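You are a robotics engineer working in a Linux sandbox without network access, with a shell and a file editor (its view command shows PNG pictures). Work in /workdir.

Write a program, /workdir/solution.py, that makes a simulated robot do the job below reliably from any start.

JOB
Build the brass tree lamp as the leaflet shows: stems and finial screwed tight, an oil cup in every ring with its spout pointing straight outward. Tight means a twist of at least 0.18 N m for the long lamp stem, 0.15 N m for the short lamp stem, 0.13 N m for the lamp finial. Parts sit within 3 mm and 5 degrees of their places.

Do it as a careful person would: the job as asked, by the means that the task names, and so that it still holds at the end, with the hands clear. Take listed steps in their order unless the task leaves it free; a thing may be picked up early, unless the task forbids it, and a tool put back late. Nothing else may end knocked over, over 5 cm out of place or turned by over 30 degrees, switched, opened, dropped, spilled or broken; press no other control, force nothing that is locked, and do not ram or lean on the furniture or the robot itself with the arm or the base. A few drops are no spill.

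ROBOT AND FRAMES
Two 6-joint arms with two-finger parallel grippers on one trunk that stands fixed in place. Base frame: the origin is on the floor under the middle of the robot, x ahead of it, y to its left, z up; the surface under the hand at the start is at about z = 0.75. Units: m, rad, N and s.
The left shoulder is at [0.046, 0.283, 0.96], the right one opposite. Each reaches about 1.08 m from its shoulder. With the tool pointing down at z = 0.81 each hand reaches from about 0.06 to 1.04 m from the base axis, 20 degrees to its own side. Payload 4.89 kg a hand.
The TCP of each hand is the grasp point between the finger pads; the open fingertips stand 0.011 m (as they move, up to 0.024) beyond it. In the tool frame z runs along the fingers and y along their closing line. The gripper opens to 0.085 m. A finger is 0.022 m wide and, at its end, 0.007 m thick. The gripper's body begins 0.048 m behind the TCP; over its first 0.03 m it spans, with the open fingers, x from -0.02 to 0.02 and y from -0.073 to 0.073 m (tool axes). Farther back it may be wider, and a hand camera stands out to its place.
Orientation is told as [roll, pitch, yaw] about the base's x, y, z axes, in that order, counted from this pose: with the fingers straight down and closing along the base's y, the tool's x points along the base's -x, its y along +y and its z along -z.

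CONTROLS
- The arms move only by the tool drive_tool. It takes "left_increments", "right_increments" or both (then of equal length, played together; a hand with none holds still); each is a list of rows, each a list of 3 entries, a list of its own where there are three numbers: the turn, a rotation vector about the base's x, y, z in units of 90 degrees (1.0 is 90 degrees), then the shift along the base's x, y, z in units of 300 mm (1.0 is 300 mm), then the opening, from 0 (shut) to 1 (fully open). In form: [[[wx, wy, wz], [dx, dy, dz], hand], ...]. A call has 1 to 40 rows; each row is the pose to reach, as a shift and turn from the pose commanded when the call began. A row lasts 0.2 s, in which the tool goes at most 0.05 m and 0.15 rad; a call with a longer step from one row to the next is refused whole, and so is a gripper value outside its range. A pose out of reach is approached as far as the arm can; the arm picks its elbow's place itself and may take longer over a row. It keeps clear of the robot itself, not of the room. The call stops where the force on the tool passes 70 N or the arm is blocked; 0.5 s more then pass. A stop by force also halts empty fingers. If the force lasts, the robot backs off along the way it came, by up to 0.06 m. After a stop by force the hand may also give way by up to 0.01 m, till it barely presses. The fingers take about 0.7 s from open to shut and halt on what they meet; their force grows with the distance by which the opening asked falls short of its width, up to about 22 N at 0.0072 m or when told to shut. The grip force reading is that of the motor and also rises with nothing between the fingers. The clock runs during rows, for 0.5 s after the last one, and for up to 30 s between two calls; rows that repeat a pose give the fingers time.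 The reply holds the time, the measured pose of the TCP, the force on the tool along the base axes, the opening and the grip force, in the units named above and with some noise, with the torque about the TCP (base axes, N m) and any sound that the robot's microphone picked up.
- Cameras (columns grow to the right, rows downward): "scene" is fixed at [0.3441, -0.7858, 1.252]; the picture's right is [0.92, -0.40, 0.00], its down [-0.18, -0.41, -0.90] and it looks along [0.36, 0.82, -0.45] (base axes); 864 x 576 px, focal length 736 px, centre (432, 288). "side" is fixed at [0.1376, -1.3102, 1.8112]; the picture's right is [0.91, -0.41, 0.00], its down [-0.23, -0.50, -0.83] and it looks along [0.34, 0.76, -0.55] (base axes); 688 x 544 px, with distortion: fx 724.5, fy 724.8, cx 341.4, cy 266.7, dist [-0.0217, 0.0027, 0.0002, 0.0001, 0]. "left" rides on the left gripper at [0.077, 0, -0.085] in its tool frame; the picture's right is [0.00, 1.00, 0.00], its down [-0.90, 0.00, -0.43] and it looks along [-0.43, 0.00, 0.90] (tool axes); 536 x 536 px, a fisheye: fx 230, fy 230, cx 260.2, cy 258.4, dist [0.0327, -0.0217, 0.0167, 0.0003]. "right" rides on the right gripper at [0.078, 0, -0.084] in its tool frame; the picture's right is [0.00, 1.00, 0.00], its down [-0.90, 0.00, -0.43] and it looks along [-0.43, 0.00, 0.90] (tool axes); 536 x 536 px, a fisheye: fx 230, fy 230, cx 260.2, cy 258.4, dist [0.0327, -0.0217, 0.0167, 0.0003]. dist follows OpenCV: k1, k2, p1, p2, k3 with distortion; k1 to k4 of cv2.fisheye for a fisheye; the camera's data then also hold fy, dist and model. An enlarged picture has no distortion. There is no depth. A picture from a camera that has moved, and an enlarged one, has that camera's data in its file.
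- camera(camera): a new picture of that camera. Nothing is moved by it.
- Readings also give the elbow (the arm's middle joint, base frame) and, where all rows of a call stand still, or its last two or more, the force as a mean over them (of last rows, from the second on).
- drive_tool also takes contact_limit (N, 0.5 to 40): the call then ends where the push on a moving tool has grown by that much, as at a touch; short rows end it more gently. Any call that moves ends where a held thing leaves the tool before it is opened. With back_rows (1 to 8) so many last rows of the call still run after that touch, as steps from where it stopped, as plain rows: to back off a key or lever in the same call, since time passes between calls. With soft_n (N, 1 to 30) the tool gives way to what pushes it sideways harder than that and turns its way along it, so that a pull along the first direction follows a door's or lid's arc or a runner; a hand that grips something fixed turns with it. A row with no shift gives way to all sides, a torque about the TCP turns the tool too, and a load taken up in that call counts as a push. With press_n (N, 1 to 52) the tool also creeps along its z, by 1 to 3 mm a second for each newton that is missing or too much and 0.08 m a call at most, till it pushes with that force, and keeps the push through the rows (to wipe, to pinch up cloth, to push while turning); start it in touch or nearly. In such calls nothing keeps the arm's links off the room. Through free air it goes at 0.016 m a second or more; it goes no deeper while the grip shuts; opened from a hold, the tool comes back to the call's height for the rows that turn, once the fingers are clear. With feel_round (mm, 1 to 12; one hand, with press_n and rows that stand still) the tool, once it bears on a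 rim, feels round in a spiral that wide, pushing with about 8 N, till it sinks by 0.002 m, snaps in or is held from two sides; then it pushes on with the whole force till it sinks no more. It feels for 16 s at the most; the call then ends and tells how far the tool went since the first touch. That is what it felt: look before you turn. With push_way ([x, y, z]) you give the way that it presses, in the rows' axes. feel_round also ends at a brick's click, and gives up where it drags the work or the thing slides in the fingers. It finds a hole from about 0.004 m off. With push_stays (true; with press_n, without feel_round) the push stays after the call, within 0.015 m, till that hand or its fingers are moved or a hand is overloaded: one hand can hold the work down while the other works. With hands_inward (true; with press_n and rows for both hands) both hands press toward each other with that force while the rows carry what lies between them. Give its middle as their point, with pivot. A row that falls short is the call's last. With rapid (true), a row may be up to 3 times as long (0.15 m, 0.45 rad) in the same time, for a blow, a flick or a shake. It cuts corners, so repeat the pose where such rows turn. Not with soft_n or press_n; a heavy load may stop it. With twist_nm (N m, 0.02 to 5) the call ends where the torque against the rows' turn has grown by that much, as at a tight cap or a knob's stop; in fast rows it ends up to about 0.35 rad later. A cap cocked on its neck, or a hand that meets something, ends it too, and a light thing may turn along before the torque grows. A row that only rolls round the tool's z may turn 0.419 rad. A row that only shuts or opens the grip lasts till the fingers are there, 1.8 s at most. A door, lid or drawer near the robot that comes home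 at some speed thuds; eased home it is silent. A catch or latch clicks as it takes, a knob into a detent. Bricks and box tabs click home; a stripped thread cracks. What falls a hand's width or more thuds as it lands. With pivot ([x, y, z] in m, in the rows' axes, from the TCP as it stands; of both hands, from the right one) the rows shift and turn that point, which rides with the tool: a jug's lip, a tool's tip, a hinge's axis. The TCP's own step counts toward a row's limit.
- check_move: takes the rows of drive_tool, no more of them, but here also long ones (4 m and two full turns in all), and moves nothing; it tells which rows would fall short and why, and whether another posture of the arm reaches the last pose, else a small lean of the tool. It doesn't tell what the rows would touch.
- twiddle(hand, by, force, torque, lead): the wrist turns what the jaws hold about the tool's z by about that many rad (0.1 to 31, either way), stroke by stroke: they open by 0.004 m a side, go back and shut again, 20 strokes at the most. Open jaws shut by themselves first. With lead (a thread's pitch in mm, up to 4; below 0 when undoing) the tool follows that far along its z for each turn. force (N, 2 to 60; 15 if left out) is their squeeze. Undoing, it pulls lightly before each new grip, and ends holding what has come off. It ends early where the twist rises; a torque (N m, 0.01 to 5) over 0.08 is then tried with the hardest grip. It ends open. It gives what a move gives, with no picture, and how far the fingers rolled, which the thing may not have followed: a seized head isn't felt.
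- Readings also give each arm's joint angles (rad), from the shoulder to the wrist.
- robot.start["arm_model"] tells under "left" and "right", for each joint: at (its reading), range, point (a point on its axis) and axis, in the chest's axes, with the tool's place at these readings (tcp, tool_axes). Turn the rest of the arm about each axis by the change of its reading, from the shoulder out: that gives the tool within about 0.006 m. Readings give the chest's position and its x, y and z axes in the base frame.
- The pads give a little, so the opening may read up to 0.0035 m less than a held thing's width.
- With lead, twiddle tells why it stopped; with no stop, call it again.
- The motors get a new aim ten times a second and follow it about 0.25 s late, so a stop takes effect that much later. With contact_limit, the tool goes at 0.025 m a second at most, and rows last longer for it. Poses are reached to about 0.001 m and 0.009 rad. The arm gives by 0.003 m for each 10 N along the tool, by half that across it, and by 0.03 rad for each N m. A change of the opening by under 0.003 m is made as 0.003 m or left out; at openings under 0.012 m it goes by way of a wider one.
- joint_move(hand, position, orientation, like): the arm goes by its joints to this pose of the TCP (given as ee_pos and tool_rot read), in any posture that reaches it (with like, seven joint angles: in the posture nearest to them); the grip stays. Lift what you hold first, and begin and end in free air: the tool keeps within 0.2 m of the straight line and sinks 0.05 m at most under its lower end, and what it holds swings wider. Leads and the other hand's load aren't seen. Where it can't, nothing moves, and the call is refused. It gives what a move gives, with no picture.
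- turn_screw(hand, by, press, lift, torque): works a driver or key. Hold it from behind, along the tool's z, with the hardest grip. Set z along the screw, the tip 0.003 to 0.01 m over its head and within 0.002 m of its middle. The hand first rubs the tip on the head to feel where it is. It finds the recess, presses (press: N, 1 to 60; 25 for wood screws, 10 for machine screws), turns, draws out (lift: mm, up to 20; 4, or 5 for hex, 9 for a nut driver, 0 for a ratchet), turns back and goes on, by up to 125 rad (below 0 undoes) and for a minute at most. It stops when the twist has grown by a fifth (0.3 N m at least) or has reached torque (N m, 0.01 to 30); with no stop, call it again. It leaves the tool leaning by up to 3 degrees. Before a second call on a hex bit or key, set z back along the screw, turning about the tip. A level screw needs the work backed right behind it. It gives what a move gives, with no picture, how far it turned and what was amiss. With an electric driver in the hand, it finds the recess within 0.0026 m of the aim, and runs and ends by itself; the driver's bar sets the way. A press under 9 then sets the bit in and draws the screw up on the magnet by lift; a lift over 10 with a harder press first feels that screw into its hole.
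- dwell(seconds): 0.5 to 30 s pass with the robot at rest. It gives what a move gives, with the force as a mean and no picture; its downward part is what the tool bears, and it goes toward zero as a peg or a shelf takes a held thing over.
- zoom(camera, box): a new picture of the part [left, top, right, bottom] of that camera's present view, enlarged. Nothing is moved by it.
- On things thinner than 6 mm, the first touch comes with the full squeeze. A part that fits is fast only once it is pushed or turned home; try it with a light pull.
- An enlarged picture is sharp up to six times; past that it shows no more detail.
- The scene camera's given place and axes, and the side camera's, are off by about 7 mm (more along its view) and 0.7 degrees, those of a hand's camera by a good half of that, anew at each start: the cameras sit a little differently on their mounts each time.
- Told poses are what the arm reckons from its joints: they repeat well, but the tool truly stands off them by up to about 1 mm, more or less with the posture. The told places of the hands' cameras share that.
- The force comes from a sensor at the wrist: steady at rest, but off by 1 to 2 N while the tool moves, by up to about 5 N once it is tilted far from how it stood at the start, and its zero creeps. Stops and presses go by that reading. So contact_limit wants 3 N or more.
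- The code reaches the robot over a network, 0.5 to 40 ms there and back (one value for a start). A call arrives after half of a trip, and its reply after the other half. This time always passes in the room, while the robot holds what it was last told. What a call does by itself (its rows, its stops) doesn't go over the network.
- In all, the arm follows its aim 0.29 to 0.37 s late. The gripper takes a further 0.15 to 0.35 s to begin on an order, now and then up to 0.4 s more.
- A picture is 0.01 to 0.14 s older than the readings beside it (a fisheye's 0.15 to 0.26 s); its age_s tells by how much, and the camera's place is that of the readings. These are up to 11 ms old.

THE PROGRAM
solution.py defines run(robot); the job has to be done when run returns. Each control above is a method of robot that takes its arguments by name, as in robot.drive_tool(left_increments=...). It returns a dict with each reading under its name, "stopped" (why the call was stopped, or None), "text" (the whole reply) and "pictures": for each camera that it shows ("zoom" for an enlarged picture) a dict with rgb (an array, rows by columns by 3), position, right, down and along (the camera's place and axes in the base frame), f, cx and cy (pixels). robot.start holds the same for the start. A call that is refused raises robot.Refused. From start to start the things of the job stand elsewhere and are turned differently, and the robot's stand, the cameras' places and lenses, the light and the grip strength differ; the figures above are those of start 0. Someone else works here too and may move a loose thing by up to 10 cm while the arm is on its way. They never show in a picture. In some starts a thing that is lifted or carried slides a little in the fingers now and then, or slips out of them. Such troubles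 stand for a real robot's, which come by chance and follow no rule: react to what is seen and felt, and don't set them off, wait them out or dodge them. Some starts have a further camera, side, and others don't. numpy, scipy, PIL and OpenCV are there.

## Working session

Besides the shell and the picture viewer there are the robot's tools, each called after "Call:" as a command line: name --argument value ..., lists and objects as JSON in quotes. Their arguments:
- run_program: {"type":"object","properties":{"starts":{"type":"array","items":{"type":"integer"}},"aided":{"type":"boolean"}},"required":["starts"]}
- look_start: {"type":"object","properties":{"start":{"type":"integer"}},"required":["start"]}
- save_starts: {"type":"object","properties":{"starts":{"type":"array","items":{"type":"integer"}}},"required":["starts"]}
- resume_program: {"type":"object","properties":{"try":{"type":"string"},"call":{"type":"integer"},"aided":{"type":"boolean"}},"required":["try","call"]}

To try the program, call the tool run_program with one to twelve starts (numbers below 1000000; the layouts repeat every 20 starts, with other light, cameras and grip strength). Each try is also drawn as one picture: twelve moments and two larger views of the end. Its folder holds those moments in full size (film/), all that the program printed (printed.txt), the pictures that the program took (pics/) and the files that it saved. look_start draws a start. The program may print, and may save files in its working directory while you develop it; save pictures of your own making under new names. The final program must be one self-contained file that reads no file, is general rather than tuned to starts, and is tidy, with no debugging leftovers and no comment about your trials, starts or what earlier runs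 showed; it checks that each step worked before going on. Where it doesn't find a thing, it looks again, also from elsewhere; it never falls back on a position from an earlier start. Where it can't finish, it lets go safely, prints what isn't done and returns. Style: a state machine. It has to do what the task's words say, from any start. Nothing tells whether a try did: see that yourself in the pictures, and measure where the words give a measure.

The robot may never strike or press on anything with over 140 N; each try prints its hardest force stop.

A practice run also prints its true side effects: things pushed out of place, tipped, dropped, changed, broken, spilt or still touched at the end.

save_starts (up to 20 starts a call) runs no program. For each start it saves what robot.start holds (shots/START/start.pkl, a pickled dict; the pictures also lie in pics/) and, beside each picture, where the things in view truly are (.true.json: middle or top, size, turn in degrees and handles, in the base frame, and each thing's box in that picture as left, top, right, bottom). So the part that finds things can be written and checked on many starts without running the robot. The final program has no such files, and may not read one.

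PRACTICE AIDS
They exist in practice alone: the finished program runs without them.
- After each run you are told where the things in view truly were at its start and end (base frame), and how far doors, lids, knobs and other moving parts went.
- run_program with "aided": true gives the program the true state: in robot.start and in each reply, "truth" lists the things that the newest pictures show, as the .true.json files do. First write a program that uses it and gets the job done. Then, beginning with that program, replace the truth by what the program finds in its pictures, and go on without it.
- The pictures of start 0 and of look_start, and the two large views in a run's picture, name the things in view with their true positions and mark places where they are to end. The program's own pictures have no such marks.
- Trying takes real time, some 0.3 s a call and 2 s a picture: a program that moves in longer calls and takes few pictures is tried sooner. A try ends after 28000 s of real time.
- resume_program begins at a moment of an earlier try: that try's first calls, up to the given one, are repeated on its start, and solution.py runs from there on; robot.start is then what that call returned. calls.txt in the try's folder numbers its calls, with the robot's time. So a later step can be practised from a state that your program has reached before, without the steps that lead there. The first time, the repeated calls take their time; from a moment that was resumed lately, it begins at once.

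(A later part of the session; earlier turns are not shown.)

```bash
cd /workdir && cat src/20_fit.py src/25_calibrate.py src/27_find.py
```

```text
# ---------------------------------------------------------------- pictures and fitting

class Picture:
    """An undistorted picture, with the pose of the tool that took it."""

    def __init__(self, data, tool, mount, white, blockers=()):
        self.tool, self.camera, self.blockers = tool, tool @ mount, list(blockers)
        self.f, self.centre = data['f'], np.array([data['cx'], data['cy']]) - 0.5
        self.rgb = cv2.GaussianBlur((data['rgb'] * (255 / white)).astype(np.float32), (0, 0), 0.9)
        self.size = np.array(self.rgb.shape[1::-1])
        red, green, blue = cv2.split(self.rgb)
        channels = cv2.merge([(red + green + blue) / 3, green - blue, 0.6 * (red - green)])
        gain = 160 / (60 + cv2.GaussianBlur(self.rgb.mean(2), (0, 0), 3))[..., None]
        self.slopes = [cv2.Sobel(channels, cv2.CV_32F, dx, 1 - dx) / 8 * gain for dx in (1, 0)]
        self.nearness_maps, self.silhouettes = {}, {}
        yellow, pale = (green - blue) / (red + 10), green / (red + 10)
        yellow -= np.clip(np.percentile(yellow[::4, ::4], 25) - 0.02, -0.05, 0.03)
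        self.brass = np.maximum((yellow - 0.1) / 0.25, (green - 205) / 35).clip(0, 1)
        self.mat = ((yellow < 0.08) & (pale < 0.88) & (red > 50)).astype(np.float32)
        self.paper = ((yellow < 0.2) & (pale > 0.86) & (green > 130)).astype(np.float32)

    def project(self, points, camera=None):
        camera = camera or self.camera
        local = (points - camera.p) @ camera.R
        return self.centre + self.f * local[..., :2] / np.maximum(local[..., 2:], 1e-4)

    def holds(self, pixels, margin=3):
        return ((pixels > margin) & (pixels < self.size - 1 - margin)).all(-1)

    def pixels_per_metre(self, point):
        return self.f / max((point - self.camera.p) @ self.camera.axis, 0.02)

    def front_faces(self, body):
        """The body's triangles that face the camera: pixels and inverse depths, corner by corner."""
        world = body.pose(body.shape.vertices)
        depth = ((world - self.camera.p) @ self.camera.axis)[body.shape.triangles.T]
        corners = self.project(world)[body.shape.triangles.T]
        front = (cross2(corners[1] - corners[0], corners[2] - corners[0]) < -1e-3) & (depth.min(0) > 0.01)
        return corners[:, front], 1 / depth[:, front]

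    def silhouette(self, bodies):
        """A mask of the pixels that these bodies cover."""
        mask = np.zeros(self.brass.shape, np.uint8)
        for body in bodies:
            if body not in self.silhouettes:
                self.silhouettes[body] = fill(np.zeros_like(mask), self.front_faces(body)[0].transpose(1, 0, 2)) > 0
            mask[self.silhouettes[body]] = 1
        return mask

    def hidden(self, points, bodies):
        """Which points lie behind one of the bodies or the hand's own fingers."""
        pixels, depth = self.project(points), (points - self.camera.p) @ self.camera.axis
        rays, result = unit(points - self.camera.p), np.zeros(len(points), bool)
        for body in list(bodies) + self.blockers:
            sight = body.middle - self.camera.p
            near = np.flatnonzero(~result & (sight @ sight - (rays @ sight) ** 2 < body.shape.radius ** 2))
            if not len(near):
                continue
            corners, nearness = self.front_faces(body)
            (left, top), (right, bottom) = corners.min(0).T, corners.max(0).T
            u, v = pixels[near, :1], pixels[near, 1:]
            i, j = np.nonzero((u > left) & (u < right) & (v > top) & (v < bottom))
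            spokes = corners[:, j] - pixels[near[i]]
            share = cross2(spokes[[1, 2, 0]], spokes[[2, 0, 1]])
            share /= share.sum(0)
            covers = (share.min(0) > -1e-6) & ((share * nearness[:, j]).sum(0) > 1 / (depth[near[i]] - 0.5 * MM))
            result[near[i[covers]]] = True
        return result

    def visible_edges(self, body, others=(), most=900):
        """Indices of the body's edge points that this picture should show."""
        index = body.shape.edges_facing(body.pose.inv()(self.camera.p))
        index = index[self.holds(self.project(body.pose(body.shape.points[index])))]
        if len(index) > most:
            index = index[np.linspace(0, len(index) - 1, most).astype(int)]
        return index[~self.hidden(body.pose(body.shape.points[index]), [body, *others])]

    def edge_pixels(self, body, index):
        """Pixels of these edge points, and the edges' normals in the picture."""
        points, tangents = body.shape.points[index], body.shape.tangents[index]
        pixels = self.project(body.pose(points))
        run = unit(self.project(body.pose(points + 0.1 * MM * tangents)) - pixels)
        return pixels, np.column_stack([run[:, 1], -run[:, 0]])

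    def find_edges(self, pixels, normals, reach):
        """For each pixel the step along its normal to the likeliest edge, and that edge's weight."""
        steps = np.arange(-math.ceil(reach) - 1, math.ceil(reach) + 2)
        grid = (pixels[:, None] + steps[:, None] * normals[:, None]).astype(np.float32)
        gx, gy = (cv2.remap(s, grid, None, cv2.INTER_LINEAR) for s in self.slopes)
        nx, ny = normals[:, 0, None, None], normals[:, 1, None, None]
        across = np.linalg.norm(gx * nx + gy * ny, axis=2)
        aslant = np.linalg.norm(gx * ny - gy * nx, axis=2)[:, 1:-1]
        before, here, after = across[:, :-2], across[:, 1:-1], across[:, 2:]
        peak = (here >= before) & (here > after) & (here > 3) & (aslant < 0.55 * here)
        weight = peak * here / (here + 8)
        best = np.argmax(weight / (1 + (2 * steps[1:-1] / reach) ** 2), 1)
        row = np.arange(len(pixels))
        a, b, c = before[row, best], here[row, best], after[row, best]
        fraction = np.clip(0.5 * (a - c) / np.minimum(a - 2 * b + c, -1e-6), -0.5, 0.5)
        return steps[1:-1][best] + fraction, weight[row, best]

    def nearness(self, width):
        """For each of twelve edge directions, a map of how near each pixel is to such an edge."""
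        width = max(1, round(width))
        if width not in self.nearness_maps:
            gx, gy = self.slopes
            xx, xy, yy = (gx * gx).sum(2), (gx * gy).sum(2), (gy * gy).sum(2)
            direction, strength = 0.5 * np.arctan2(2 * xy, xx - yy), np.sqrt(np.hypot(2 * xy, xx - yy))
            v, u = np.indices(strength.shape, np.float32)
            du, dv = np.cos(direction), np.sin(direction)
            crest = strength > 4.5
            for side in (-1, 1):
                crest &= strength >= cv2.remap(strength, u + side * du, v + side * dv, cv2.INTER_LINEAR)
            maps = []
            for k in range(12):
                blank = ~(crest & (np.abs(wrap(direction - k * math.pi / 12, math.pi)) < 17 * DEG))
                distance = cv2.distanceTransform(blank.astype(np.uint8), cv2.DIST_L2, 3)
                maps.append(1 / (1 + (np.minimum(distance, 1e3) / width) ** 2))
            self.nearness_maps[width] = np.pad(np.array(maps), ((0, 0), (1, 1), (1, 1)))
        return self.nearness_maps[width]


def fill(image, triangles):
    """Sets the pixels of these triangles to one."""
    for corners in np.ascontiguousarray(np.round(np.clip(triangles, -1e4, 1e4) * 8), np.int32):
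        cv2.fillConvexPoly(image, corners, 1, shift=3)
    return image


def white_level(rgb):
    return cv2.blur(rgb, (3, 3)).max((0, 1)).astype(float)


def cross2(a, b):
    return a[..., 0] * b[..., 1] - a[..., 1] * b[..., 0]


def slide(pictures, body, shifts, width, others=()):
    """How well the body's edges match the pictures after each of these shifts, from 0 to 1."""
    total, count = np.zeros(len(shifts)), 0
    for picture in pictures:
        index = picture.visible_edges(body, others, most=350)
        normals = picture.edge_pixels(body, index)[1]
        direction = np.round(np.arctan2(normals[:, 1], normals[:, 0]) * 12 / math.pi).astype(int) % 12
        pixels = picture.project(body.pose(body.shape.points[index]) + shifts[:, None])
        u, v = np.moveaxis(np.clip(np.round(pixels).astype(int) + 1, 0, picture.size + 1), -1, 0)
        total += picture.nearness(width * picture.pixels_per_metre(body.middle))[direction, v, u].sum(1)
        count += len(index)
    return total / max(count, 30)


def lattice(directions, reach, step):
    ticks = np.arange(-round(reach / step), round(reach / step) + 1) * step
    return np.stack(np.meshgrid(*[ticks] * len(directions)), -1).reshape(-1, len(directions)) @ np.array(directions)


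def search(pictures, body, poses, shifts, width, others=()):
    """The body at the best of these poses and shifts."""
    scores = np.array([slide(pictures, body.at(pose), shifts, width, others) for pose in poses])
    i, j = np.unravel_index(np.argmax(scores), scores.shape)
    return body.at(poses[i].shifted(shifts[j]))


def adjust(pictures, arrange, spread, reaches, others=()):
    """Robust least squares of edge distances.

    arrange(x) gives the bodies and the camera's mount (None to keep it) for the parameters x,
    which start at zero and are expected within spread. reaches are the search widths in metres.
    """
    spread = np.asarray(spread, float)
    x = np.zeros(len(spread))
    for reach in reaches:
        bodies, mount = arrange(x)
        matches = []
        for picture in pictures:
            picture.camera = picture.tool @ mount if mount else picture.camera
            for k, body in enumerate(bodies):
                index = picture.visible_edges(body, bodies[:k] + bodies[k + 1:] + list(others))
                if len(index) > 5:
                    pixels, normals = picture.edge_pixels(body, index)
                    width = max(2.0, reach * picture.pixels_per_metre(body.middle))
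                    step, weight = picture.find_edges(pixels, normals, width)
                    matches.append((picture, k, index, normals, (pixels * normals).sum(1) + step, weight, width))
        if not matches:
            break

        def misses(x):
            bodies, mount = arrange(x)
            return np.concatenate([
                (picture.project(bodies[k].pose(bodies[k].shape.points[index]), mount and picture.tool @ mount)
                 * normals).sum(1) - goal for picture, k, index, normals, goal, _, _ in matches])

        weight = np.concatenate([m[5] for m in matches])
        scale = np.concatenate([np.full(len(m[5]), m[6] / 3) for m in matches])
        miss = misses(x)
        slope = np.column_stack([(misses(x + d) - miss) / 0.01 for d in np.diag(0.01 * spread)])
        step = np.zeros(len(x))
        for _ in range(6):
            trust = weight / (1 + ((miss + slope @ step) / scale) ** 2) ** 2 / (4 * scale) ** 2
            step = -np.linalg.solve(slope.T * trust @ slope + np.eye(len(x)), slope.T * trust @ miss + x / spread)
        x = x + step * spread
    return x


def agreement(pictures, body, others=()):
    """The share of the body's visible edge points that lie on an edge in the pictures."""
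    hits = []
    for picture in pictures:
        index = picture.visible_edges(body, others)
        if len(index):
            step, weight = picture.find_edges(*picture.edge_pixels(body, index), 3.0)
            limit = max(1.2, 0.25 * MM * picture.pixels_per_metre(body.middle))
            hits += list((weight > 0) & (np.abs(step) < limit))
    return sum(hits) / max(len(hits), 40)


def likeness(pictures, body, others=()):
    """The correlation of the body's silhouette with what is brass in and just around it."""
    model, seen = [], []
    for picture in pictures:
        inside = picture.silhouette([body])
        near = cv2.distanceTransform(1 - inside, cv2.DIST_L2, 3) < 6 * MM * picture.pixels_per_metre(body.middle)
        near &= picture.silhouette([*others, *picture.blockers]) == 0
        model, seen = np.r_[model, inside[near]], np.r_[seen, picture.brass[near]]
    return np.corrcoef(model, seen)[0, 1] if len(model) > 100 and model.std() * seen.std() > 0 else 0.0


def merit(pictures, body, others=()):
    return (agreement(pictures, body, others) + likeness(pictures, body, others)) / 2


REACHES = np.array([2, 1.5, 1, 0.7, 0.5, 0.4]) * MM


def refine(pictures, body, spread, others=(), reaches=REACHES, about=None, axes=np.eye(3)):
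    """The body at its best pose nearby. spread: three shifts and three turns along these axes."""
    about = body.middle if about is None else about
    spread = np.array(spread, float)
    free = np.flatnonzero(spread)

    def arrange(x):
        change = np.zeros(6)
        change[free] = x
        return [body.at(body.pose.turned(axes @ change[3:], about).shifted(axes @ change[:3]))], None

    return arrange(adjust(pictures, arrange, spread[free], reaches, others))[0][0]


def calibrate(pictures, foot):
    """Finds the camera's true mount, and the foot, from pictures of the foot taken from all round."""
    marks = np.array([(0, 0, 5 * MM), (0, 0, FOOT.shoulder)])
    seen = []
    for picture in pictures:
        sight = unit(foot.middle - picture.camera.p)
        depths = [foot.pose.shifted(step) for step in lattice([sight], 30 * MM, 5 * MM)]
        body = search([picture], foot, depths, lattice(picture.camera.R.T[:2], 27 * MM, 1.5 * MM), 1.2 * MM)
        body = refine([picture], body, [0.01, 0.01, 0.01, 0, 0, 0])
        if agreement([picture], body) > 0.5:
            seen.append((picture, picture.project(body.pose(marks))))
    if len(seen) < 4:
        raise Trouble('the foot was not seen well enough to calibrate the camera')
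    spread = np.array([6 * MM] * 3 + [0.01] * 3 + [0.02] * 3)

    def arrange(x):
        return [foot.at(foot.pose.shifted(x[6:]))], TOLD_MOUNT @ Pose(rot(x[3:6]), x[:3])

    def misses(x):
        (body,), mount = arrange(x)
        return np.concatenate([x / spread] + [(p.project(body.pose(marks), p.tool @ mount) - pixels).ravel()
                                              for p, pixels in seen])

    rough = least_squares(misses, np.zeros(9), x_scale=spread, loss='soft_l1').x
    pictures = [picture for picture, _ in seen]
    (foot,), mount = arrange(rough + adjust(pictures, lambda x: arrange(rough + x), spread, REACHES))
    for picture in pictures:
        picture.camera = picture.tool @ mount
    if agreement(pictures, foot) < 0.4:
        raise Trouble('the pictures of the foot do not agree')
    return mount, foot


# ---------------------------------------------------------------- finding things on the table

CELL = 2 * MM
BELIEVABLE = 0.58


def disc(radius):
    return cv2.getStructuringElement(cv2.MORPH_ELLIPSE, (2 * round(radius / CELL) + 1,) * 2)


@functools.cache
def templates(shape, rest):
    """For each turn of a resting shape: its pose, and a filter that answers to its outline from above."""
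    count = max(1, math.ceil(rest.period * shape.radius / (7 * MM)))
    half = math.ceil((np.linalg.norm(rest.pose(shape.vertices)[:, :2], axis=1).max() + 10 * MM) / CELL)
    result = []
    for k in range(count):
        pose = upright(np.zeros(3), k * rest.period / count) @ rest.pose
        corners = (pose(shape.vertices)[:, :2] / CELL + half + 0.5) * 4 - 0.5
        fine = fill(np.zeros((8 * half + 4,) * 2, np.float32), corners[shape.triangles])
        inside = cv2.resize(fine, None, fx=0.25, fy=0.25, interpolation=cv2.INTER_AREA)
        around = cv2.dilate(inside, disc(8 * MM)) - inside
        result.append((pose, inside / inside.sum() - around / around.sum()))
    return result


class Plan:
    """Pictures laid over a level grid between two corners, leaving out what the screens hide."""

    def __init__(self, pictures, low, high, level, screens=()):
        self.pictures, self.screens, self.low, self.level = pictures, list(screens), np.array(low[:2]), level
        x, y = np.meshgrid(*[np.arange(a, b, CELL) for a, b in zip(low[:2], high[:2])])
        self.points = np.dstack([x, y, np.full(x.shape, level)])
        self.brass, self.taken, self.open = {}, np.zeros(x.shape, np.uint8), []
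        for picture in pictures:
            covered = picture.silhouette(self.screens + picture.blockers)
            self.open.append(1 - cv2.dilate(covered, np.ones((5, 5))).astype(np.float32))

    def layer(self, height, image_of):
        """The mean of the pictures' values in each cell at this height, and how many see the cell."""
        total, seen = np.zeros((2, *self.points.shape[:2]), np.float32)
        for picture, visible in zip(self.pictures, self.open):
            pixels = picture.project(self.points + height * Z).clip(-9, 9999).astype(np.float32)
            total += cv2.remap(image_of(picture) * visible, pixels, None, cv2.INTER_LINEAR)
            seen += cv2.remap(visible, pixels, None, cv2.INTER_LINEAR)
        return total / np.maximum(seen, 0.5), seen

    def cells(self, points):
        """Rows and columns of the cells under these points."""
        cell = np.round((points[..., :2] - self.low) / CELL).astype(int)
        return cell[..., 1].clip(0, self.points.shape[0] - 1), cell[..., 0].clip(0, self.points.shape[1] - 1)

    def candidates(self, shape, rest, most):
        """The likeliest places of a shape resting this way."""
        if rest.height not in self.brass:
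            self.brass[rest.height] = self.layer(rest.height, lambda picture: picture.brass)[0]
        brass = self.brass[rest.height] * (1 - self.taken)
        turns = templates(shape, rest)
        answers = np.array([cv2.filter2D(brass, -1, kernel, borderType=cv2.BORDER_CONSTANT) for _, kernel in turns])
        best = answers.max(0)
        rows, columns = np.nonzero((best > 0.33) & (best == cv2.dilate(best, disc(14 * MM))))
        for k in np.argsort(-best[rows, columns])[:most]:
            pose = turns[np.argmax(answers[:, rows[k], columns[k]])][0]
            yield Body(shape, pose.shifted(self.points[rows[k], columns[k]]))

    def views_of(self, body):
        """The pictures that show the body best."""
        def worth(k):
            picture = self.pictures[k]
            pixels = picture.project(body.skin[::20])[None].clip(-9, 9999).astype(np.float32)
            shown = cv2.remap(self.open[k], pixels, None, cv2.INTER_LINEAR).mean()
            return shown ** 3 * picture.pixels_per_metre(body.middle) * (shown > 0.4)
        return [self.pictures[k] for k in sorted(range(len(self.pictures)), key=worth)[::-1][:3] if worth(k)]

    def find(self, wanted):
        """Bodies for as many of the wanted shapes as the pictures bear out. Large ones are sought first."""
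        found = []
        for group in (TIERS, [CUP], SPINDLES):
            trials = []
            for shape in (s for s in group if wanted[s] > 0):
                for rest in shape.rests:
                    for body in self.candidates(shape, rest, wanted[shape] + len(group)):
                        views, others = self.views_of(body), self.screens + found
                        body = fit_resting(views, body, others)
                        trials.append((merit(views, body, others), body))
            for worth, body in sorted(trials, key=lambda trial: -trial[0]):
                if worth > BELIEVABLE and sum(b.shape is body.shape for b in found) < wanted[body.shape]:
                    if self.taken[self.cells(body.skin)].mean() < 0.25:
                        self.taken[self.cells(body.skin)] = 1
                        self.taken = cv2.morphologyEx(self.taken, cv2.MORPH_CLOSE, disc(CELL))
                        found.append(body)
        return found


def fit_resting(pictures, body, others, reach=3 * MM):
    """The body at its best pose on its support, within about this reach of where it is."""
    turns = [0] if body.shape not in TIERS and body.pose.tilt < 20 * DEG else np.arange(-2, 3)
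    poses = [body.pose.turned(Z * k * reach / 2 / body.shape.radius, body.pose.p) for k in turns]
    body = search(pictures, body, poses, lattice([X, Y], reach, 1 * MM), 1 * MM, others)
    if body.shape is CUP:
        body = find_spout(pictures, refine(pictures, body, [3 * MM, 3 * MM, 0, 0, 0, 0], others, REACHES[1:4]), others)
    return refine(pictures, body, [3 * MM, 3 * MM, 0, 0, 0, 0.1], others, about=body.pose.p)


def find_spout(pictures, cup, others):
    poses = [cup.pose.turned(cup.pose.axis * turn) for turn in np.arange(0, 360, 6) * DEG]
    return search(pictures, cup, poses, np.zeros((1, 3)), 0.7 * MM, others)


class Specks:
    def __init__(self, skin):
        self.skin = skin


def find_specks(plan, mat):
    """The pegs and whatever else is on the mat but isn't among the plan's screens."""
    busy, seen = plan.layer(4 * MM, lambda p: np.sqrt(sum((slope ** 2).sum(2) for slope in p.slopes)))
    inside = within(plan.points, mat).astype(np.uint8)
    for body in plan.screens:
        inside[plan.cells(body.skin)] = 0
    return Specks(plan.points[(busy > 7) & (seen > 0.9) & (cv2.erode(inside, disc(10 * MM)) > 0)] + 6 * MM * Z)


def within(points, box, margin=0.0):
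    return ((points[..., :2] > box[0] + margin) & (points[..., :2] < box[1] - margin)).all(-1)


def find_mat(plan):
    """The near right and far left corners of the mat: the box in which most of what is seen has its colour."""
    def best_run(votes):
        total = np.cumsum(np.r_[0, votes])
        end = np.argmax(total - np.minimum.accumulate(total))
        return slice(np.argmin(total[:end + 1]), end)

    mat, seen = plan.layer(0, lambda picture: picture.mat)
    votes, rows = np.where(seen > 0.5, mat - 0.5, -0.01), slice(None)
    for _ in range(3):
        columns = best_run(votes[rows].sum(0))
        rows = best_run(votes[:, columns].sum(1))
    if min(rows.stop - rows.start, columns.stop - columns.start) * CELL < 0.2:
        raise Trouble('the mat was not seen')
    return plan.points[[rows.start, rows.stop - 1], [columns.start, columns.stop - 1], :2]


def find_leaflet(plan):
    """The leaflet: where its lower part is paper and the strip around that isn't."""
    width, up = LEAFLET_SIZE[0] * MM / 2, unit(np.insert(LEAFLET_TOP, 1, 0))
    rim = [(side, height) for side in (-1, 1) for height in (0.01, 0.03, 0.06, 0.09)]
    inside, outside = (np.array([Y * y + up * gap for y in np.linspace(-0.9, 0.9, 9) * width] +
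                                [Y * side * (width - gap) + up * height for side, height in rim])
                       for gap in (0.014, -0.014))
    places, best = plan.points[::4, ::4].reshape(-1, 3), (0.3, None)
    papers = [cv2.blur(picture.paper, (9, 9)) for picture in plan.pictures]
    for yaw in np.arange(-45, 46, 3) * DEG:
        points = places[:, None] + np.concatenate([inside, outside]) @ rot(Z * yaw).T
        total, seen = 0, 0
        for picture, paper in zip(plan.pictures, papers):
            pixels = picture.project(points).clip(-9, 9999).astype(np.float32)
            total, seen = total + cv2.remap(paper, pixels, None, cv2.INTER_LINEAR), seen + picture.holds(pixels, 0)
        paper_in, paper_out = np.split(total / np.maximum(seen, 1), 2, axis=1)
        scores = (paper_in * (1 - paper_out)).mean(1)
        if scores.max() > best[0]:
            best = scores.max(), upright(places[np.argmax(scores)], yaw)
    if best[1] is None:
        raise Trouble('the leaflet was not seen')
    return fit_leaflet(plan.pictures, best[1])


def fit_leaflet(pictures, pose):
    reaches = np.array([10, 8, 6, 4, 3, 2]) * MM
    board = refine(pictures, Body(LEAFLET, pose), [0.01, 0.01, 0, 0, 0, 0.05], reaches=reaches, about=pose.p)
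    return Body(LEAFLET_WITH_STAND, board.pose)


def fit_held(picture, held, others):
    """A part in the fingers at its best pose. It may have slid along the pads or swung between them."""
    tool, pinch = picture.tool, held.pose(Z * held.shape.hold.height)
    spread = [3 * MM, 0.3 * MM, 3 * MM, 1.5 * DEG, 6 * DEG, 3 * DEG]
    poses = [held.pose.turned(tool.R[:, 1] * turn, pinch) for turn in np.arange(-24, 25, 4) * DEG]
    slid = search([picture], held, poses, lattice([tool.R[:, 0], tool.axis], 9 * MM, 1 * MM), 0.8 * MM, others)
    held, slid = (refine([picture], body, spread, others, REACHES[1:], pinch, tool.R) for body in (held, slid))
    return slid if agreement([picture], slid, others) > agreement([picture], held, others) + 0.02 else held


def fit_seated(pictures, body, others):
    """A cup or spindle on the lamp at its best pose. A cup may point any way, a spindle may stand high."""
    if body.shape is CUP:
        body = find_spout(pictures, body, others)
    body = search(pictures, body, [body.pose], lattice([Z], 7 * MM, 0.5 * MM), 0.7 * MM, others)
    spread = [1 * MM, 1 * MM, 1 * MM, 1 * DEG, 1 * DEG, 5 * DEG * (body.shape is CUP)]
    return refine(pictures, body, spread, others, REACHES[1:], body.pose.p)
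```

```bash
cd /workdir && cat src/30_hand.py src/40_bench.py
```

```text
# ---------------------------------------------------------------- arms and hands

DOWN = np.diag([-1.0, 1.0, -1.0])
FULL_OPENING = 85.3 * MM
TOLD_MOUNT = Pose(np.array([[0, 1, 0], [-0.90286, 0, -0.42993], [-0.42993, 0, 0.90286]]).T, (0.0769, 0, -0.0843))


def fingertip(opening):
    """How far the pads reach beyond the TCP."""
    return np.interp(opening / MM, [0, 30, 41, 51, 70, 85], [24, 23.7, 22.4, 21, 16.5, 11]) * MM


def gripper_boxes(opening):
    """The gripper as boxes in the tool frame: (box, low or high corner, axis)."""
    half, tip = opening / 2 / MM, fingertip(opening) / MM
    side = [[(-11, half, tip - 17), (11, half + 7, tip)],
            [(-11, half, tip - 43), (11, half + 11.5, tip - 14)],
            [(-19, half, tip - 61), (19, min(half + 38, 73), tip - 43)],
            [(-20, 0, -100), (20, 73, min(tip - 61, -48))]]
    other = [[(x0, -y1, z0), (x1, -y0, z1)] for (x0, y0, z0), (x1, y1, z1) in side]
    rest = [[(-38, -38, -200), (38, 38, -88)], [(30, -15, -122), (98, 15, -76)], [(-55, -22, -122), (-30, 22, -78)]]
    return np.array(side + other + rest, float) * MM


def box_loft(low, high):
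    (x0, y0, z0), (x1, y1, z1) = low / MM, high / MM
    return prism([(x0, y0), (x1, y0), (x1, y1), (x0, y1)], z0, z1)


def box_corners(boxes):
    return np.stack([boxes[:, [i, j, k], [0, 1, 2]] for i in (0, 1) for j in (0, 1) for k in (0, 1)], 1).reshape(-1, 3)


def box_distance(points, boxes):
    if not len(points):
        return 1.0
    outside = np.maximum(boxes[:, None, 0] - points, points - boxes[:, None, 1])
    return math.sqrt((np.maximum(outside, 0) ** 2).sum(2).min())


def segment_distance(points, a, b):
    share = np.clip((points - a) @ (b - a) / ((b - a) @ (b - a)), 0, 1)
    return np.linalg.norm(points - a - share[:, None] * (b - a), axis=1).min(initial=1.0)


class Arm:
    """Elbow-up kinematics of one arm, measured from the robot's own description of it."""

    def __init__(self, start, side):
        model = start['arm_model'][side]
        points = np.array(model['point']) + start['chest position']
        across = np.array(model['axis'][1])
        flat = points - np.outer(points @ across, across)
        self.base = points[0]
        self.upper_arm, self.forearm = np.linalg.norm(flat[3] - flat[1]), np.linalg.norm(flat[4] - flat[3])
        self.offset, self.wrist = (points[6] - points[0]) @ across, np.linalg.norm(flat[6, :2] - flat[4, :2])
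        self.tool = np.linalg.norm(points[5] - start['chest position'] - model['tcp'] + self.wrist * unit(
            np.cross(across, Z)))
        self.roll_limit = model['range'][6][1] - 0.06

    def wrist_frame(self, p, axis):
        """The wrist's place, the direction across the arm's plane, and the axis of the last joint but one."""
        wrist = p - self.tool * axis
        out = (wrist - self.base)[:2]
        forward = bearing(out) - math.asin(np.clip(self.offset / np.linalg.norm(out), -1, 1))
        across = heading(forward + math.pi / 2)
        return wrist, across, unit(np.cross(axis, across))

    def roll(self, pose):
        """The angle of the last joint."""
        ahead = self.wrist_frame(pose.p, pose.axis)[2]
        return math.atan2(np.cross(ahead, pose.R[:, 0]) @ pose.axis, -ahead @ pose.R[:, 0])

    def posed(self, p, axis, roll):
        x = rot(-axis * roll) @ -self.wrist_frame(p, axis)[2]
        return Pose(np.column_stack([x, np.cross(axis, x), axis]), p)

    def slack(self, pose):
        """How much farther the arm could stretch; negative where the pose can't be had."""
        wrist, across, ahead = self.wrist_frame(pose.p, pose.axis)
        span = np.linalg.norm(wrist - self.wrist * ahead - self.offset * across - self.base)
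        if abs(self.roll(pose)) > self.roll_limit or abs(pose.axis @ across) > 0.9 or span < 0.3:
            return -1.0
        return self.upper_arm + self.forearm - 0.006 - span

    def links(self, pose):
        """The wrist and forearm as capsules: two ends and a radius each."""
        wrist, across, ahead = self.wrist_frame(pose.p, pose.axis)
        knuckle = wrist - self.wrist * ahead
        line = knuckle - self.offset * across - self.base
        span = min(np.linalg.norm(line), self.upper_arm + self.forearm)
        bend = math.acos(min(1.0, (self.upper_arm ** 2 + span ** 2 - self.forearm ** 2) / (2 * self.upper_arm * span)))
        elbow = self.base + self.upper_arm * (rot(-across * bend) @ unit(line))
        return [(wrist + 0.09 * pose.axis, wrist - 0.03 * pose.axis, 0.046), (wrist, knuckle - 0.03 * ahead, 0.046),
                (knuckle, self.base + line, 0.048), (self.base + line, elbow, 0.05)]

    def between(self, a, b, step, turn):
        """Poses from a (left out) to b, the last joint turning the way that its range allows."""
        roll_a, roll_b = self.roll(a), self.roll(b)
        lean = rotvec(swing(a.axis, b.axis))
        spin = abs(roll_b - roll_a) + np.linalg.norm(lean) + abs(wrap(bearing(b.p - self.base) - bearing(a.p - self.base)))
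        count = int(max(np.linalg.norm(b.p - a.p) / step, spin / turn)) + 1
        return [self.posed(a.p + s * (b.p - a.p), rot(s * lean) @ a.axis, roll_a + s * (roll_b - roll_a))
                for s in np.arange(1, count + 1) / count]


class Hand:
    """One arm with its gripper and camera. Poses are in the frame in which the cameras place things."""

    def __init__(self, robot, side):
        self.robot, self.side, self.arm = robot, side, Arm(robot.start, side)
        self.reading, self.lens = robot.start, robot.start['pictures'][side]
        self.white = white_level(self.lens['rgb'])
        self.mount, self.offset, self.bias = TOLD_MOUNT, np.zeros(3), np.zeros(3)
        self.asked = FULL_OPENING
        self.load = None
        self.tool_of(self.lens)

    def read(self, name):
        return np.array(self.reading[f'{self.side}_{name}'], float)

    @property
    def pose(self):
        R = Rotation.from_euler('xyz', self.read('tool_rot')).as_matrix() @ DOWN
        return Pose(R, self.read('ee_pos') + self.bias + self.offset)

    @property
    def opening(self):
        return float(self.read('opening'))

    @property
    def held(self):
        """The load where it is now; load itself is told in the tool's frame."""
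        return self.load.at(self.pose @ self.load.pose)

    @property
    def gripping(self):
        return self.asked == 0 and self.opening > 4 * MM

    def tool_of(self, data):
        axes = Rotation.from_matrix(np.column_stack([data['right'], data['down'], data['along']])).as_matrix()
        tool = Pose(axes, data['position']) @ TOLD_MOUNT.inv()
        self.bias = tool.p - self.read('ee_pos')
        return tool.shifted(self.offset)

    def call(self, control, /, **arguments):
        try:
            self.reading = getattr(self.robot, control)(**arguments)
        except self.robot.Refused as refusal:
            raise Trouble(f'{control} was refused: {refusal}')
        return self.reading['stopped']

    def follow(self, poses, **options):
        """Drives through the poses, one a row. Returns why it ended early, or None."""
        poses, grip = list(poses), self.asked / FULL_OPENING
        while poses:
            here, rows = self.pose, []
            while poses and len(rows) < 40 and np.linalg.norm(turn := rotvec(poses[0].R @ here.R.T)) < 2.9:
                last = poses.pop(0)
                rows.append([(turn / (math.pi / 2)).tolist(), ((last.p - here.p) / 0.3).tolist(), grip])
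            if stopped := self.call('drive_tool', **{f'{self.side}_increments': rows}, **options):
                return stopped
            if np.linalg.norm(self.pose.p - last.p) > 6 * MM and 'press_n' not in options:
                return 'the arm fell short'
        return None

    def leg(self, a, b, step, turn=0.12):
        """Rows along the straight way from a to b, easing in at the start and out at the end."""
        poses = [a, *self.arm.between(a, b, step / 10, turn / 10)]
        way = np.cumsum([max(np.linalg.norm(q.p - p.p) / step, np.linalg.norm(rotvec(q.R @ p.R.T)) / turn)
                         for p, q in itertools.pairwise(poses)])
        marks = [0.0]
        while marks[-1] < way[-1]:
            marks.append(marks[-1] + min(1.0, 0.3 * len(marks), max(0.2, (way[-1] - marks[-1]) / 2)))
        return [poses[1 + i] for i in np.searchsorted(way[:-1], marks[1:])]

    def move(self, *goals, step=0.04, **options):
        rows = [pose for a, b in itertools.pairwise([self.pose, *goals]) for pose in self.leg(a, b, step)]
        if stopped := self.follow(rows + [goals[-1]] * 2, **options):
            raise Trouble(f'the {self.side} hand was stopped: {stopped}')

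    def settle(self, goal, **options):
        """Goes to a goal nearby and takes out what is left of the error."""
        for _ in range(3):
            self.move(goal, step=0.015, **options)
            if np.linalg.norm(self.pose.p - goal.p) < 0.25 * MM:
                break

    def feel_to(self, *legs, limit=4.0):
        """Goes along the legs, each a goal and a row's length, unless it touches something. Returns whether it did."""
        poses = [self.pose]
        for goal, step in legs:
            poses += self.arm.between(poses[-1], goal, step, 0.03)
        return bool(self.follow(poses[1:] + poses[-1:], contact_limit=limit))

    def set_opening(self, opening):
        self.asked = min(opening, FULL_OPENING)
        self.follow([self.pose] * 4)

    def wait(self, seconds=0.5):
        self.call('dwell', seconds=seconds)

    def picture(self, centre, radius):
        """An enlarged picture of a ball of this radius round the centre."""
        sight = (self.pose @ self.mount).inv()(centre)
        aim = np.arctan2(sight[:2], sight[2]).clip(-0.8, 0.8)
        spread = np.arcsin(np.clip(radius / np.hypot(sight[:2], sight[2]), 0.05, 0.9))
        left, top, right, bottom = np.tan(np.clip([aim - spread, aim + spread], -0.92, 0.92)).ravel()
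        corners = np.array([(left, top), (right, top), (right, bottom), (left, bottom)])
        angle = np.arctan(np.linalg.norm(corners, axis=1, keepdims=True))
        bent = angle * np.polyval([*self.lens['dist'][::-1], 1], angle ** 2)
        u, v = np.sort(self.lens['f'] * bent * unit(corners) + (self.lens['cx'], self.lens['cy']), axis=0).T
        box = np.array([u[1], v[1], u[2], v[2]]).clip(0, self.lens['rgb'].shape[0] - 1)
        data = self.robot.zoom(camera=self.side, box=box.round().astype(int).tolist())['pictures']['zoom']
        tool, self.white = self.tool_of(data), np.maximum(self.white, white_level(data['rgb']))
        fingers = Shape([box_loft(*box) for box in gripper_boxes(self.opening)[:8]], spacing=1.0)
        return Picture(data, tool, self.mount, self.white, [Body(fingers, tool)])

    def eye_on(self, point, distance, side, slant, lean=0.0):
        """The tool pose that puts the camera on this side of the point, slanted so far from overhead."""
        R = rot(Z * (side + math.pi)) @ rot(-Y * lean) @ DOWN
        eye = point + distance * (math.sin(slant) * heading(side) + math.cos(slant) * Z)
        return Pose(R, eye - R @ self.mount.p)


# ---------------------------------------------------------------- the table, the lamp, and room to move

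Step = collections.namedtuple('Step', 'shape level ring')
FOOT_STEP = Step(FOOT, -1, 0)
STEPS = [step for level, tier in enumerate(TIERS) for step in (
    Step(tier, level, 0), Step(SPINDLES[level], level, 0), *(Step(CUP, level, k) for k in range(tier.arms)))]
TRAVEL_GAP = 15 * MM


def describe(step):
    return f'oil cup {step.ring + 1} of the {TIERS[step.level].name}' if step.shape is CUP else step.shape.name


class Lamp(dict):
    """The parts that are on the lamp, by their steps."""

    @property
    def foot(self):
        return self[FOOT_STEP]

    def tier(self, level):
        return self[Step(TIERS[level], level, 0)]

    def carrier(self, level):
        """The foot or stem whose stud takes the tier and the spindle of this level."""
        return self[Step(SPINDLES[level - 1], level - 1, 0)] if level else self.foot

    def shoulder(self, level):
        return self.carrier(level).pose(Z * self.carrier(level).shape.shoulder)

    def stud_top(self, level):
        return self.carrier(level).pose(Z * self.carrier(level).shape.height)

    def place(self, step):
        """Where the part of this step belongs."""
        if step.shape is CUP:
            return self.tier(step.level).pose @ TIERS[step.level].seat(step.ring)
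        if step.shape in SPINDLES:
            return upright(self.shoulder(step.level) + Z * HUB_HEIGHT)
        return upright(self.shoulder(step.level), step.shape.turn + (self.tier(0).pose.yaw if step.level else 0))

    def places(self, step):
        """The poses that do for this step, as the part looks the same in them."""
        place = self.place(step)
        count = step.shape.arms if step.shape in TIERS else 1
        return [place.turned(Z * k * 2 * math.pi / count) for k in range(count)]

    def finished(self):
        lamp = Lamp(self)
        for step in STEPS:
            lamp.setdefault(step, Body(step.shape, lamp.place(step)))
        return lamp

    def moved(self, shift, plays=np.zeros((len(TIERS), 3))):
        """The lamp shifted, and each tier with its cups moved on its stud by an x, y and turn of its own."""
        lamp = Lamp()
        for step, body in self.items():
            x, y, turn = plays[step.level] * (step.shape is CUP or step.shape in TIERS)
            lamp[step] = body.at(body.pose.turned(Z * turn, self.foot.pose.p).shifted(shift + x * X + y * Y))
        return lamp

    def frame(self):
        return [body for step, body in self.items() if step.shape is not CUP]

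    def fitted(self, pictures, others):
        """The lamp at its best pose nearby. Its cups are left out of the fit, as they may have shifted."""
        def arranged(x):
            return self.moved(x[:3], x[4:].reshape(-1, 3) + Z * x[3])

        cups = [body for step, body in self.items() if step.shape is CUP]
        spread = [3 * MM, 3 * MM, 1 * MM, 2 * DEG] + [0.3 * MM, 0.3 * MM, 0.5 * DEG] * len(TIERS)
        return arranged(adjust(pictures, lambda x: (arranged(x).frame(), None), spread, REACHES, others + cups))

    def sought(self, pictures, reach, others):
        """The lamp as the pictures show it within this reach of where it is, its tiers turned any way."""
        lamp, plays = self, np.zeros((len(TIERS), 3))
        for span, step in ((reach, max(reach / 40, 1 * MM)), (3 * MM, 1 * MM)):
            shifts = lattice([X, Y], span, step)
            score = sum(slide(pictures, body, shifts, step, others) for body in lamp.frame() if body.shape not in TIERS)
            lamp = lamp.moved(shifts[np.argmax(score)])
        for step, body in lamp.items():
            if step.shape in TIERS:
                turns = np.arange(-0.5, 0.5, 0.02) * step.shape.period
                scores = [slide(pictures, body.at(body.pose.turned(Z * turn)), np.zeros((1, 3)), 1 * MM, others)[0]
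                          for turn in turns]
                plays[step.level, 2] = turns[np.argmax(scores)]
        return lamp.moved(np.zeros(3), plays).fitted(pictures, others)

    def agreement(self, pictures, others):
        """The least agreement with the pictures among the frame's parts that they show well."""
        scores = []
        for body in self.frame():
            rest = [other for other in self.values() if other is not body] + others
            if sum(len(picture.visible_edges(body, rest)) for picture in pictures) > 100:
                scores.append(agreement(pictures, body, rest))
        return min(scores, default=0.0)


class Bench:
    """What is known to be on the table. unseen is the height to keep clear while things aren't found yet."""

    def __init__(self, level):
        self.level, self.unseen = level, 0.0
        self.leaflet = self.mat = None
        self.lamp, self.loose = Lamp(), []
        self.specks, self.bare = (), np.zeros((0, 3))
        self.failed_grips = []

    def fixtures(self):
        return [self.leaflet, *self.lamp.values()] if self.leaflet else []

    def others(self, body=None):
        return [b for b in self.fixtures() + self.loose if b is not body]

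    def cloud(self, without=None):
        return point_tree(tuple(self.others(without)) + self.specks)

    def replace(self, old, new=None):
        self.loose = [body for body in self.loose if body is not old] + ([new] if new else [])
        return new

    def missing(self):
        return PARTS - collections.Counter(body.shape for body in self.others())

    def free_spots(self, without):
        """Bare places on the mat, and how far it is from each to the nearest thing as seen from above."""
        return self.bare, cKDTree(self.cloud(without).data[::3, :2]).query(self.bare[:, :2])[0]


@functools.lru_cache(8)
def point_tree(bodies):
    return cKDTree(np.concatenate([np.zeros((1, 3))] + [body.skin for body in bodies]), balanced_tree=False)


class Room:
    """How near a hand, its arm and its load would come to what is on the table."""

    def __init__(self, bench, arm, opening, load=None, without=None):
        self.arm, self.load, self.floor = arm, load, bench.level + bench.unseen
        self.cloud, self.boxes = bench.cloud(without), gripper_boxes(opening)
        self.coarse, self.corners = self.cloud.data[::15], box_corners(self.boxes)

    def near(self, pose, boxes):
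        low, high = boxes[:, 0].min(0) - 2 * TRAVEL_GAP, boxes[:, 1].max(0) + 2 * TRAVEL_GAP
        around = self.cloud.query_ball_point(pose((low + high) / 2), np.linalg.norm(high - low) / 2)
        local = pose.inv()(self.cloud.data[around])
        return box_distance(local[((local > low) & (local < high)).all(1)], boxes)

    def gap(self, pose):
        """The least distance, told up to twice the travel gap."""
        gaps = [2 * TRAVEL_GAP, pose(self.corners)[:, 2].min() - self.floor, self.near(pose, self.boxes)]
        for a, b, radius in self.arm.links(pose):
            gaps.append(min(segment_distance(self.coarse, a, b), a[2] - self.floor, b[2] - self.floor) - radius - 0.01)
        if self.load:
            points = pose(self.load.skin[::len(self.load.skin) // 300 + 1])
            gaps += [points[:, 2].min() - self.floor, self.cloud.query(points, distance_upper_bound=gaps[0])[0].min()]
        return min(gaps)

    def passes(self, a, b, needed):
        """Whether the straight way is within reach, with the gap that needed(pose) asks for all along."""
        poses, slack = self.arm.between(a, b, 12 * MM, 0.1), min(0.0, self.arm.slack(a) - 1 * MM)
        return all(self.arm.slack(pose) >= slack and self.gap(pose) >= needed(pose)
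                   for pose in poses[2::4] + poses[::4] + poses[1::2])

    def raised(self, pose, height):
        """The pose lifted to this height, and drawn toward the shoulder if the reach asks for that."""
        roll, p = self.arm.roll(pose), np.array([*pose.p[:2], max(height, pose.p[2])])
        for _ in range(30):
            lifted = self.arm.posed(p, pose.axis, roll)
            if self.arm.slack(lifted) >= min(0.01, self.arm.slack(pose)) - 1e-6:
                break
            p = p + 5 * MM * unit((self.arm.base - p) * [1, 1, 0])
        return lifted

    def route(self, start, goal):
        """The legs of a low, short and clear way to the goal. Only near its ends may it be as tight as they are."""
        ends = [(pose.p, min(self.gap(pose), TRAVEL_GAP) - 1.5 * MM) for pose in (start, goal)]
        if self.arm.slack(goal) < 0 or ends[1][1] < 0:
            raise Trouble('there is no room for the hand at its goal')

        def needed(pose):
            return min(TRAVEL_GAP, *(gap + 0.1 * np.linalg.norm(pose.p - p) for p, gap in ends))

        detours = [(0, 0.0, 0), *itertools.product(range(3), (0.04, 0.1, 0.2), range(0, 360, 60))]
        options = itertools.product(np.arange(0, 0.42, 0.03), detours)
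        for rise, (which, size, way) in sorted(options, key=lambda option: option[0] + option[1][1]):
            height = min(start.p[2], goal.p[2]) + rise
            stations = [self.raised(start, height), self.raised(goal, height)]
            if which == 2:
                across = self.arm.between(*stations, 0.02, 0.1)
                stations.insert(1, across[len(across) // 2])
            k = (0, -1, 1)[which]
            stations[k] = self.arm.posed(stations[k].p + size * heading(way * DEG), stations[k].axis, self.arm.roll(stations[k]))
            if all(self.passes(a, b, needed) for a, b in itertools.pairwise([start, *stations, goal])):
                return stations + [goal]
        raise Trouble('no clear way was found for the hand')
```

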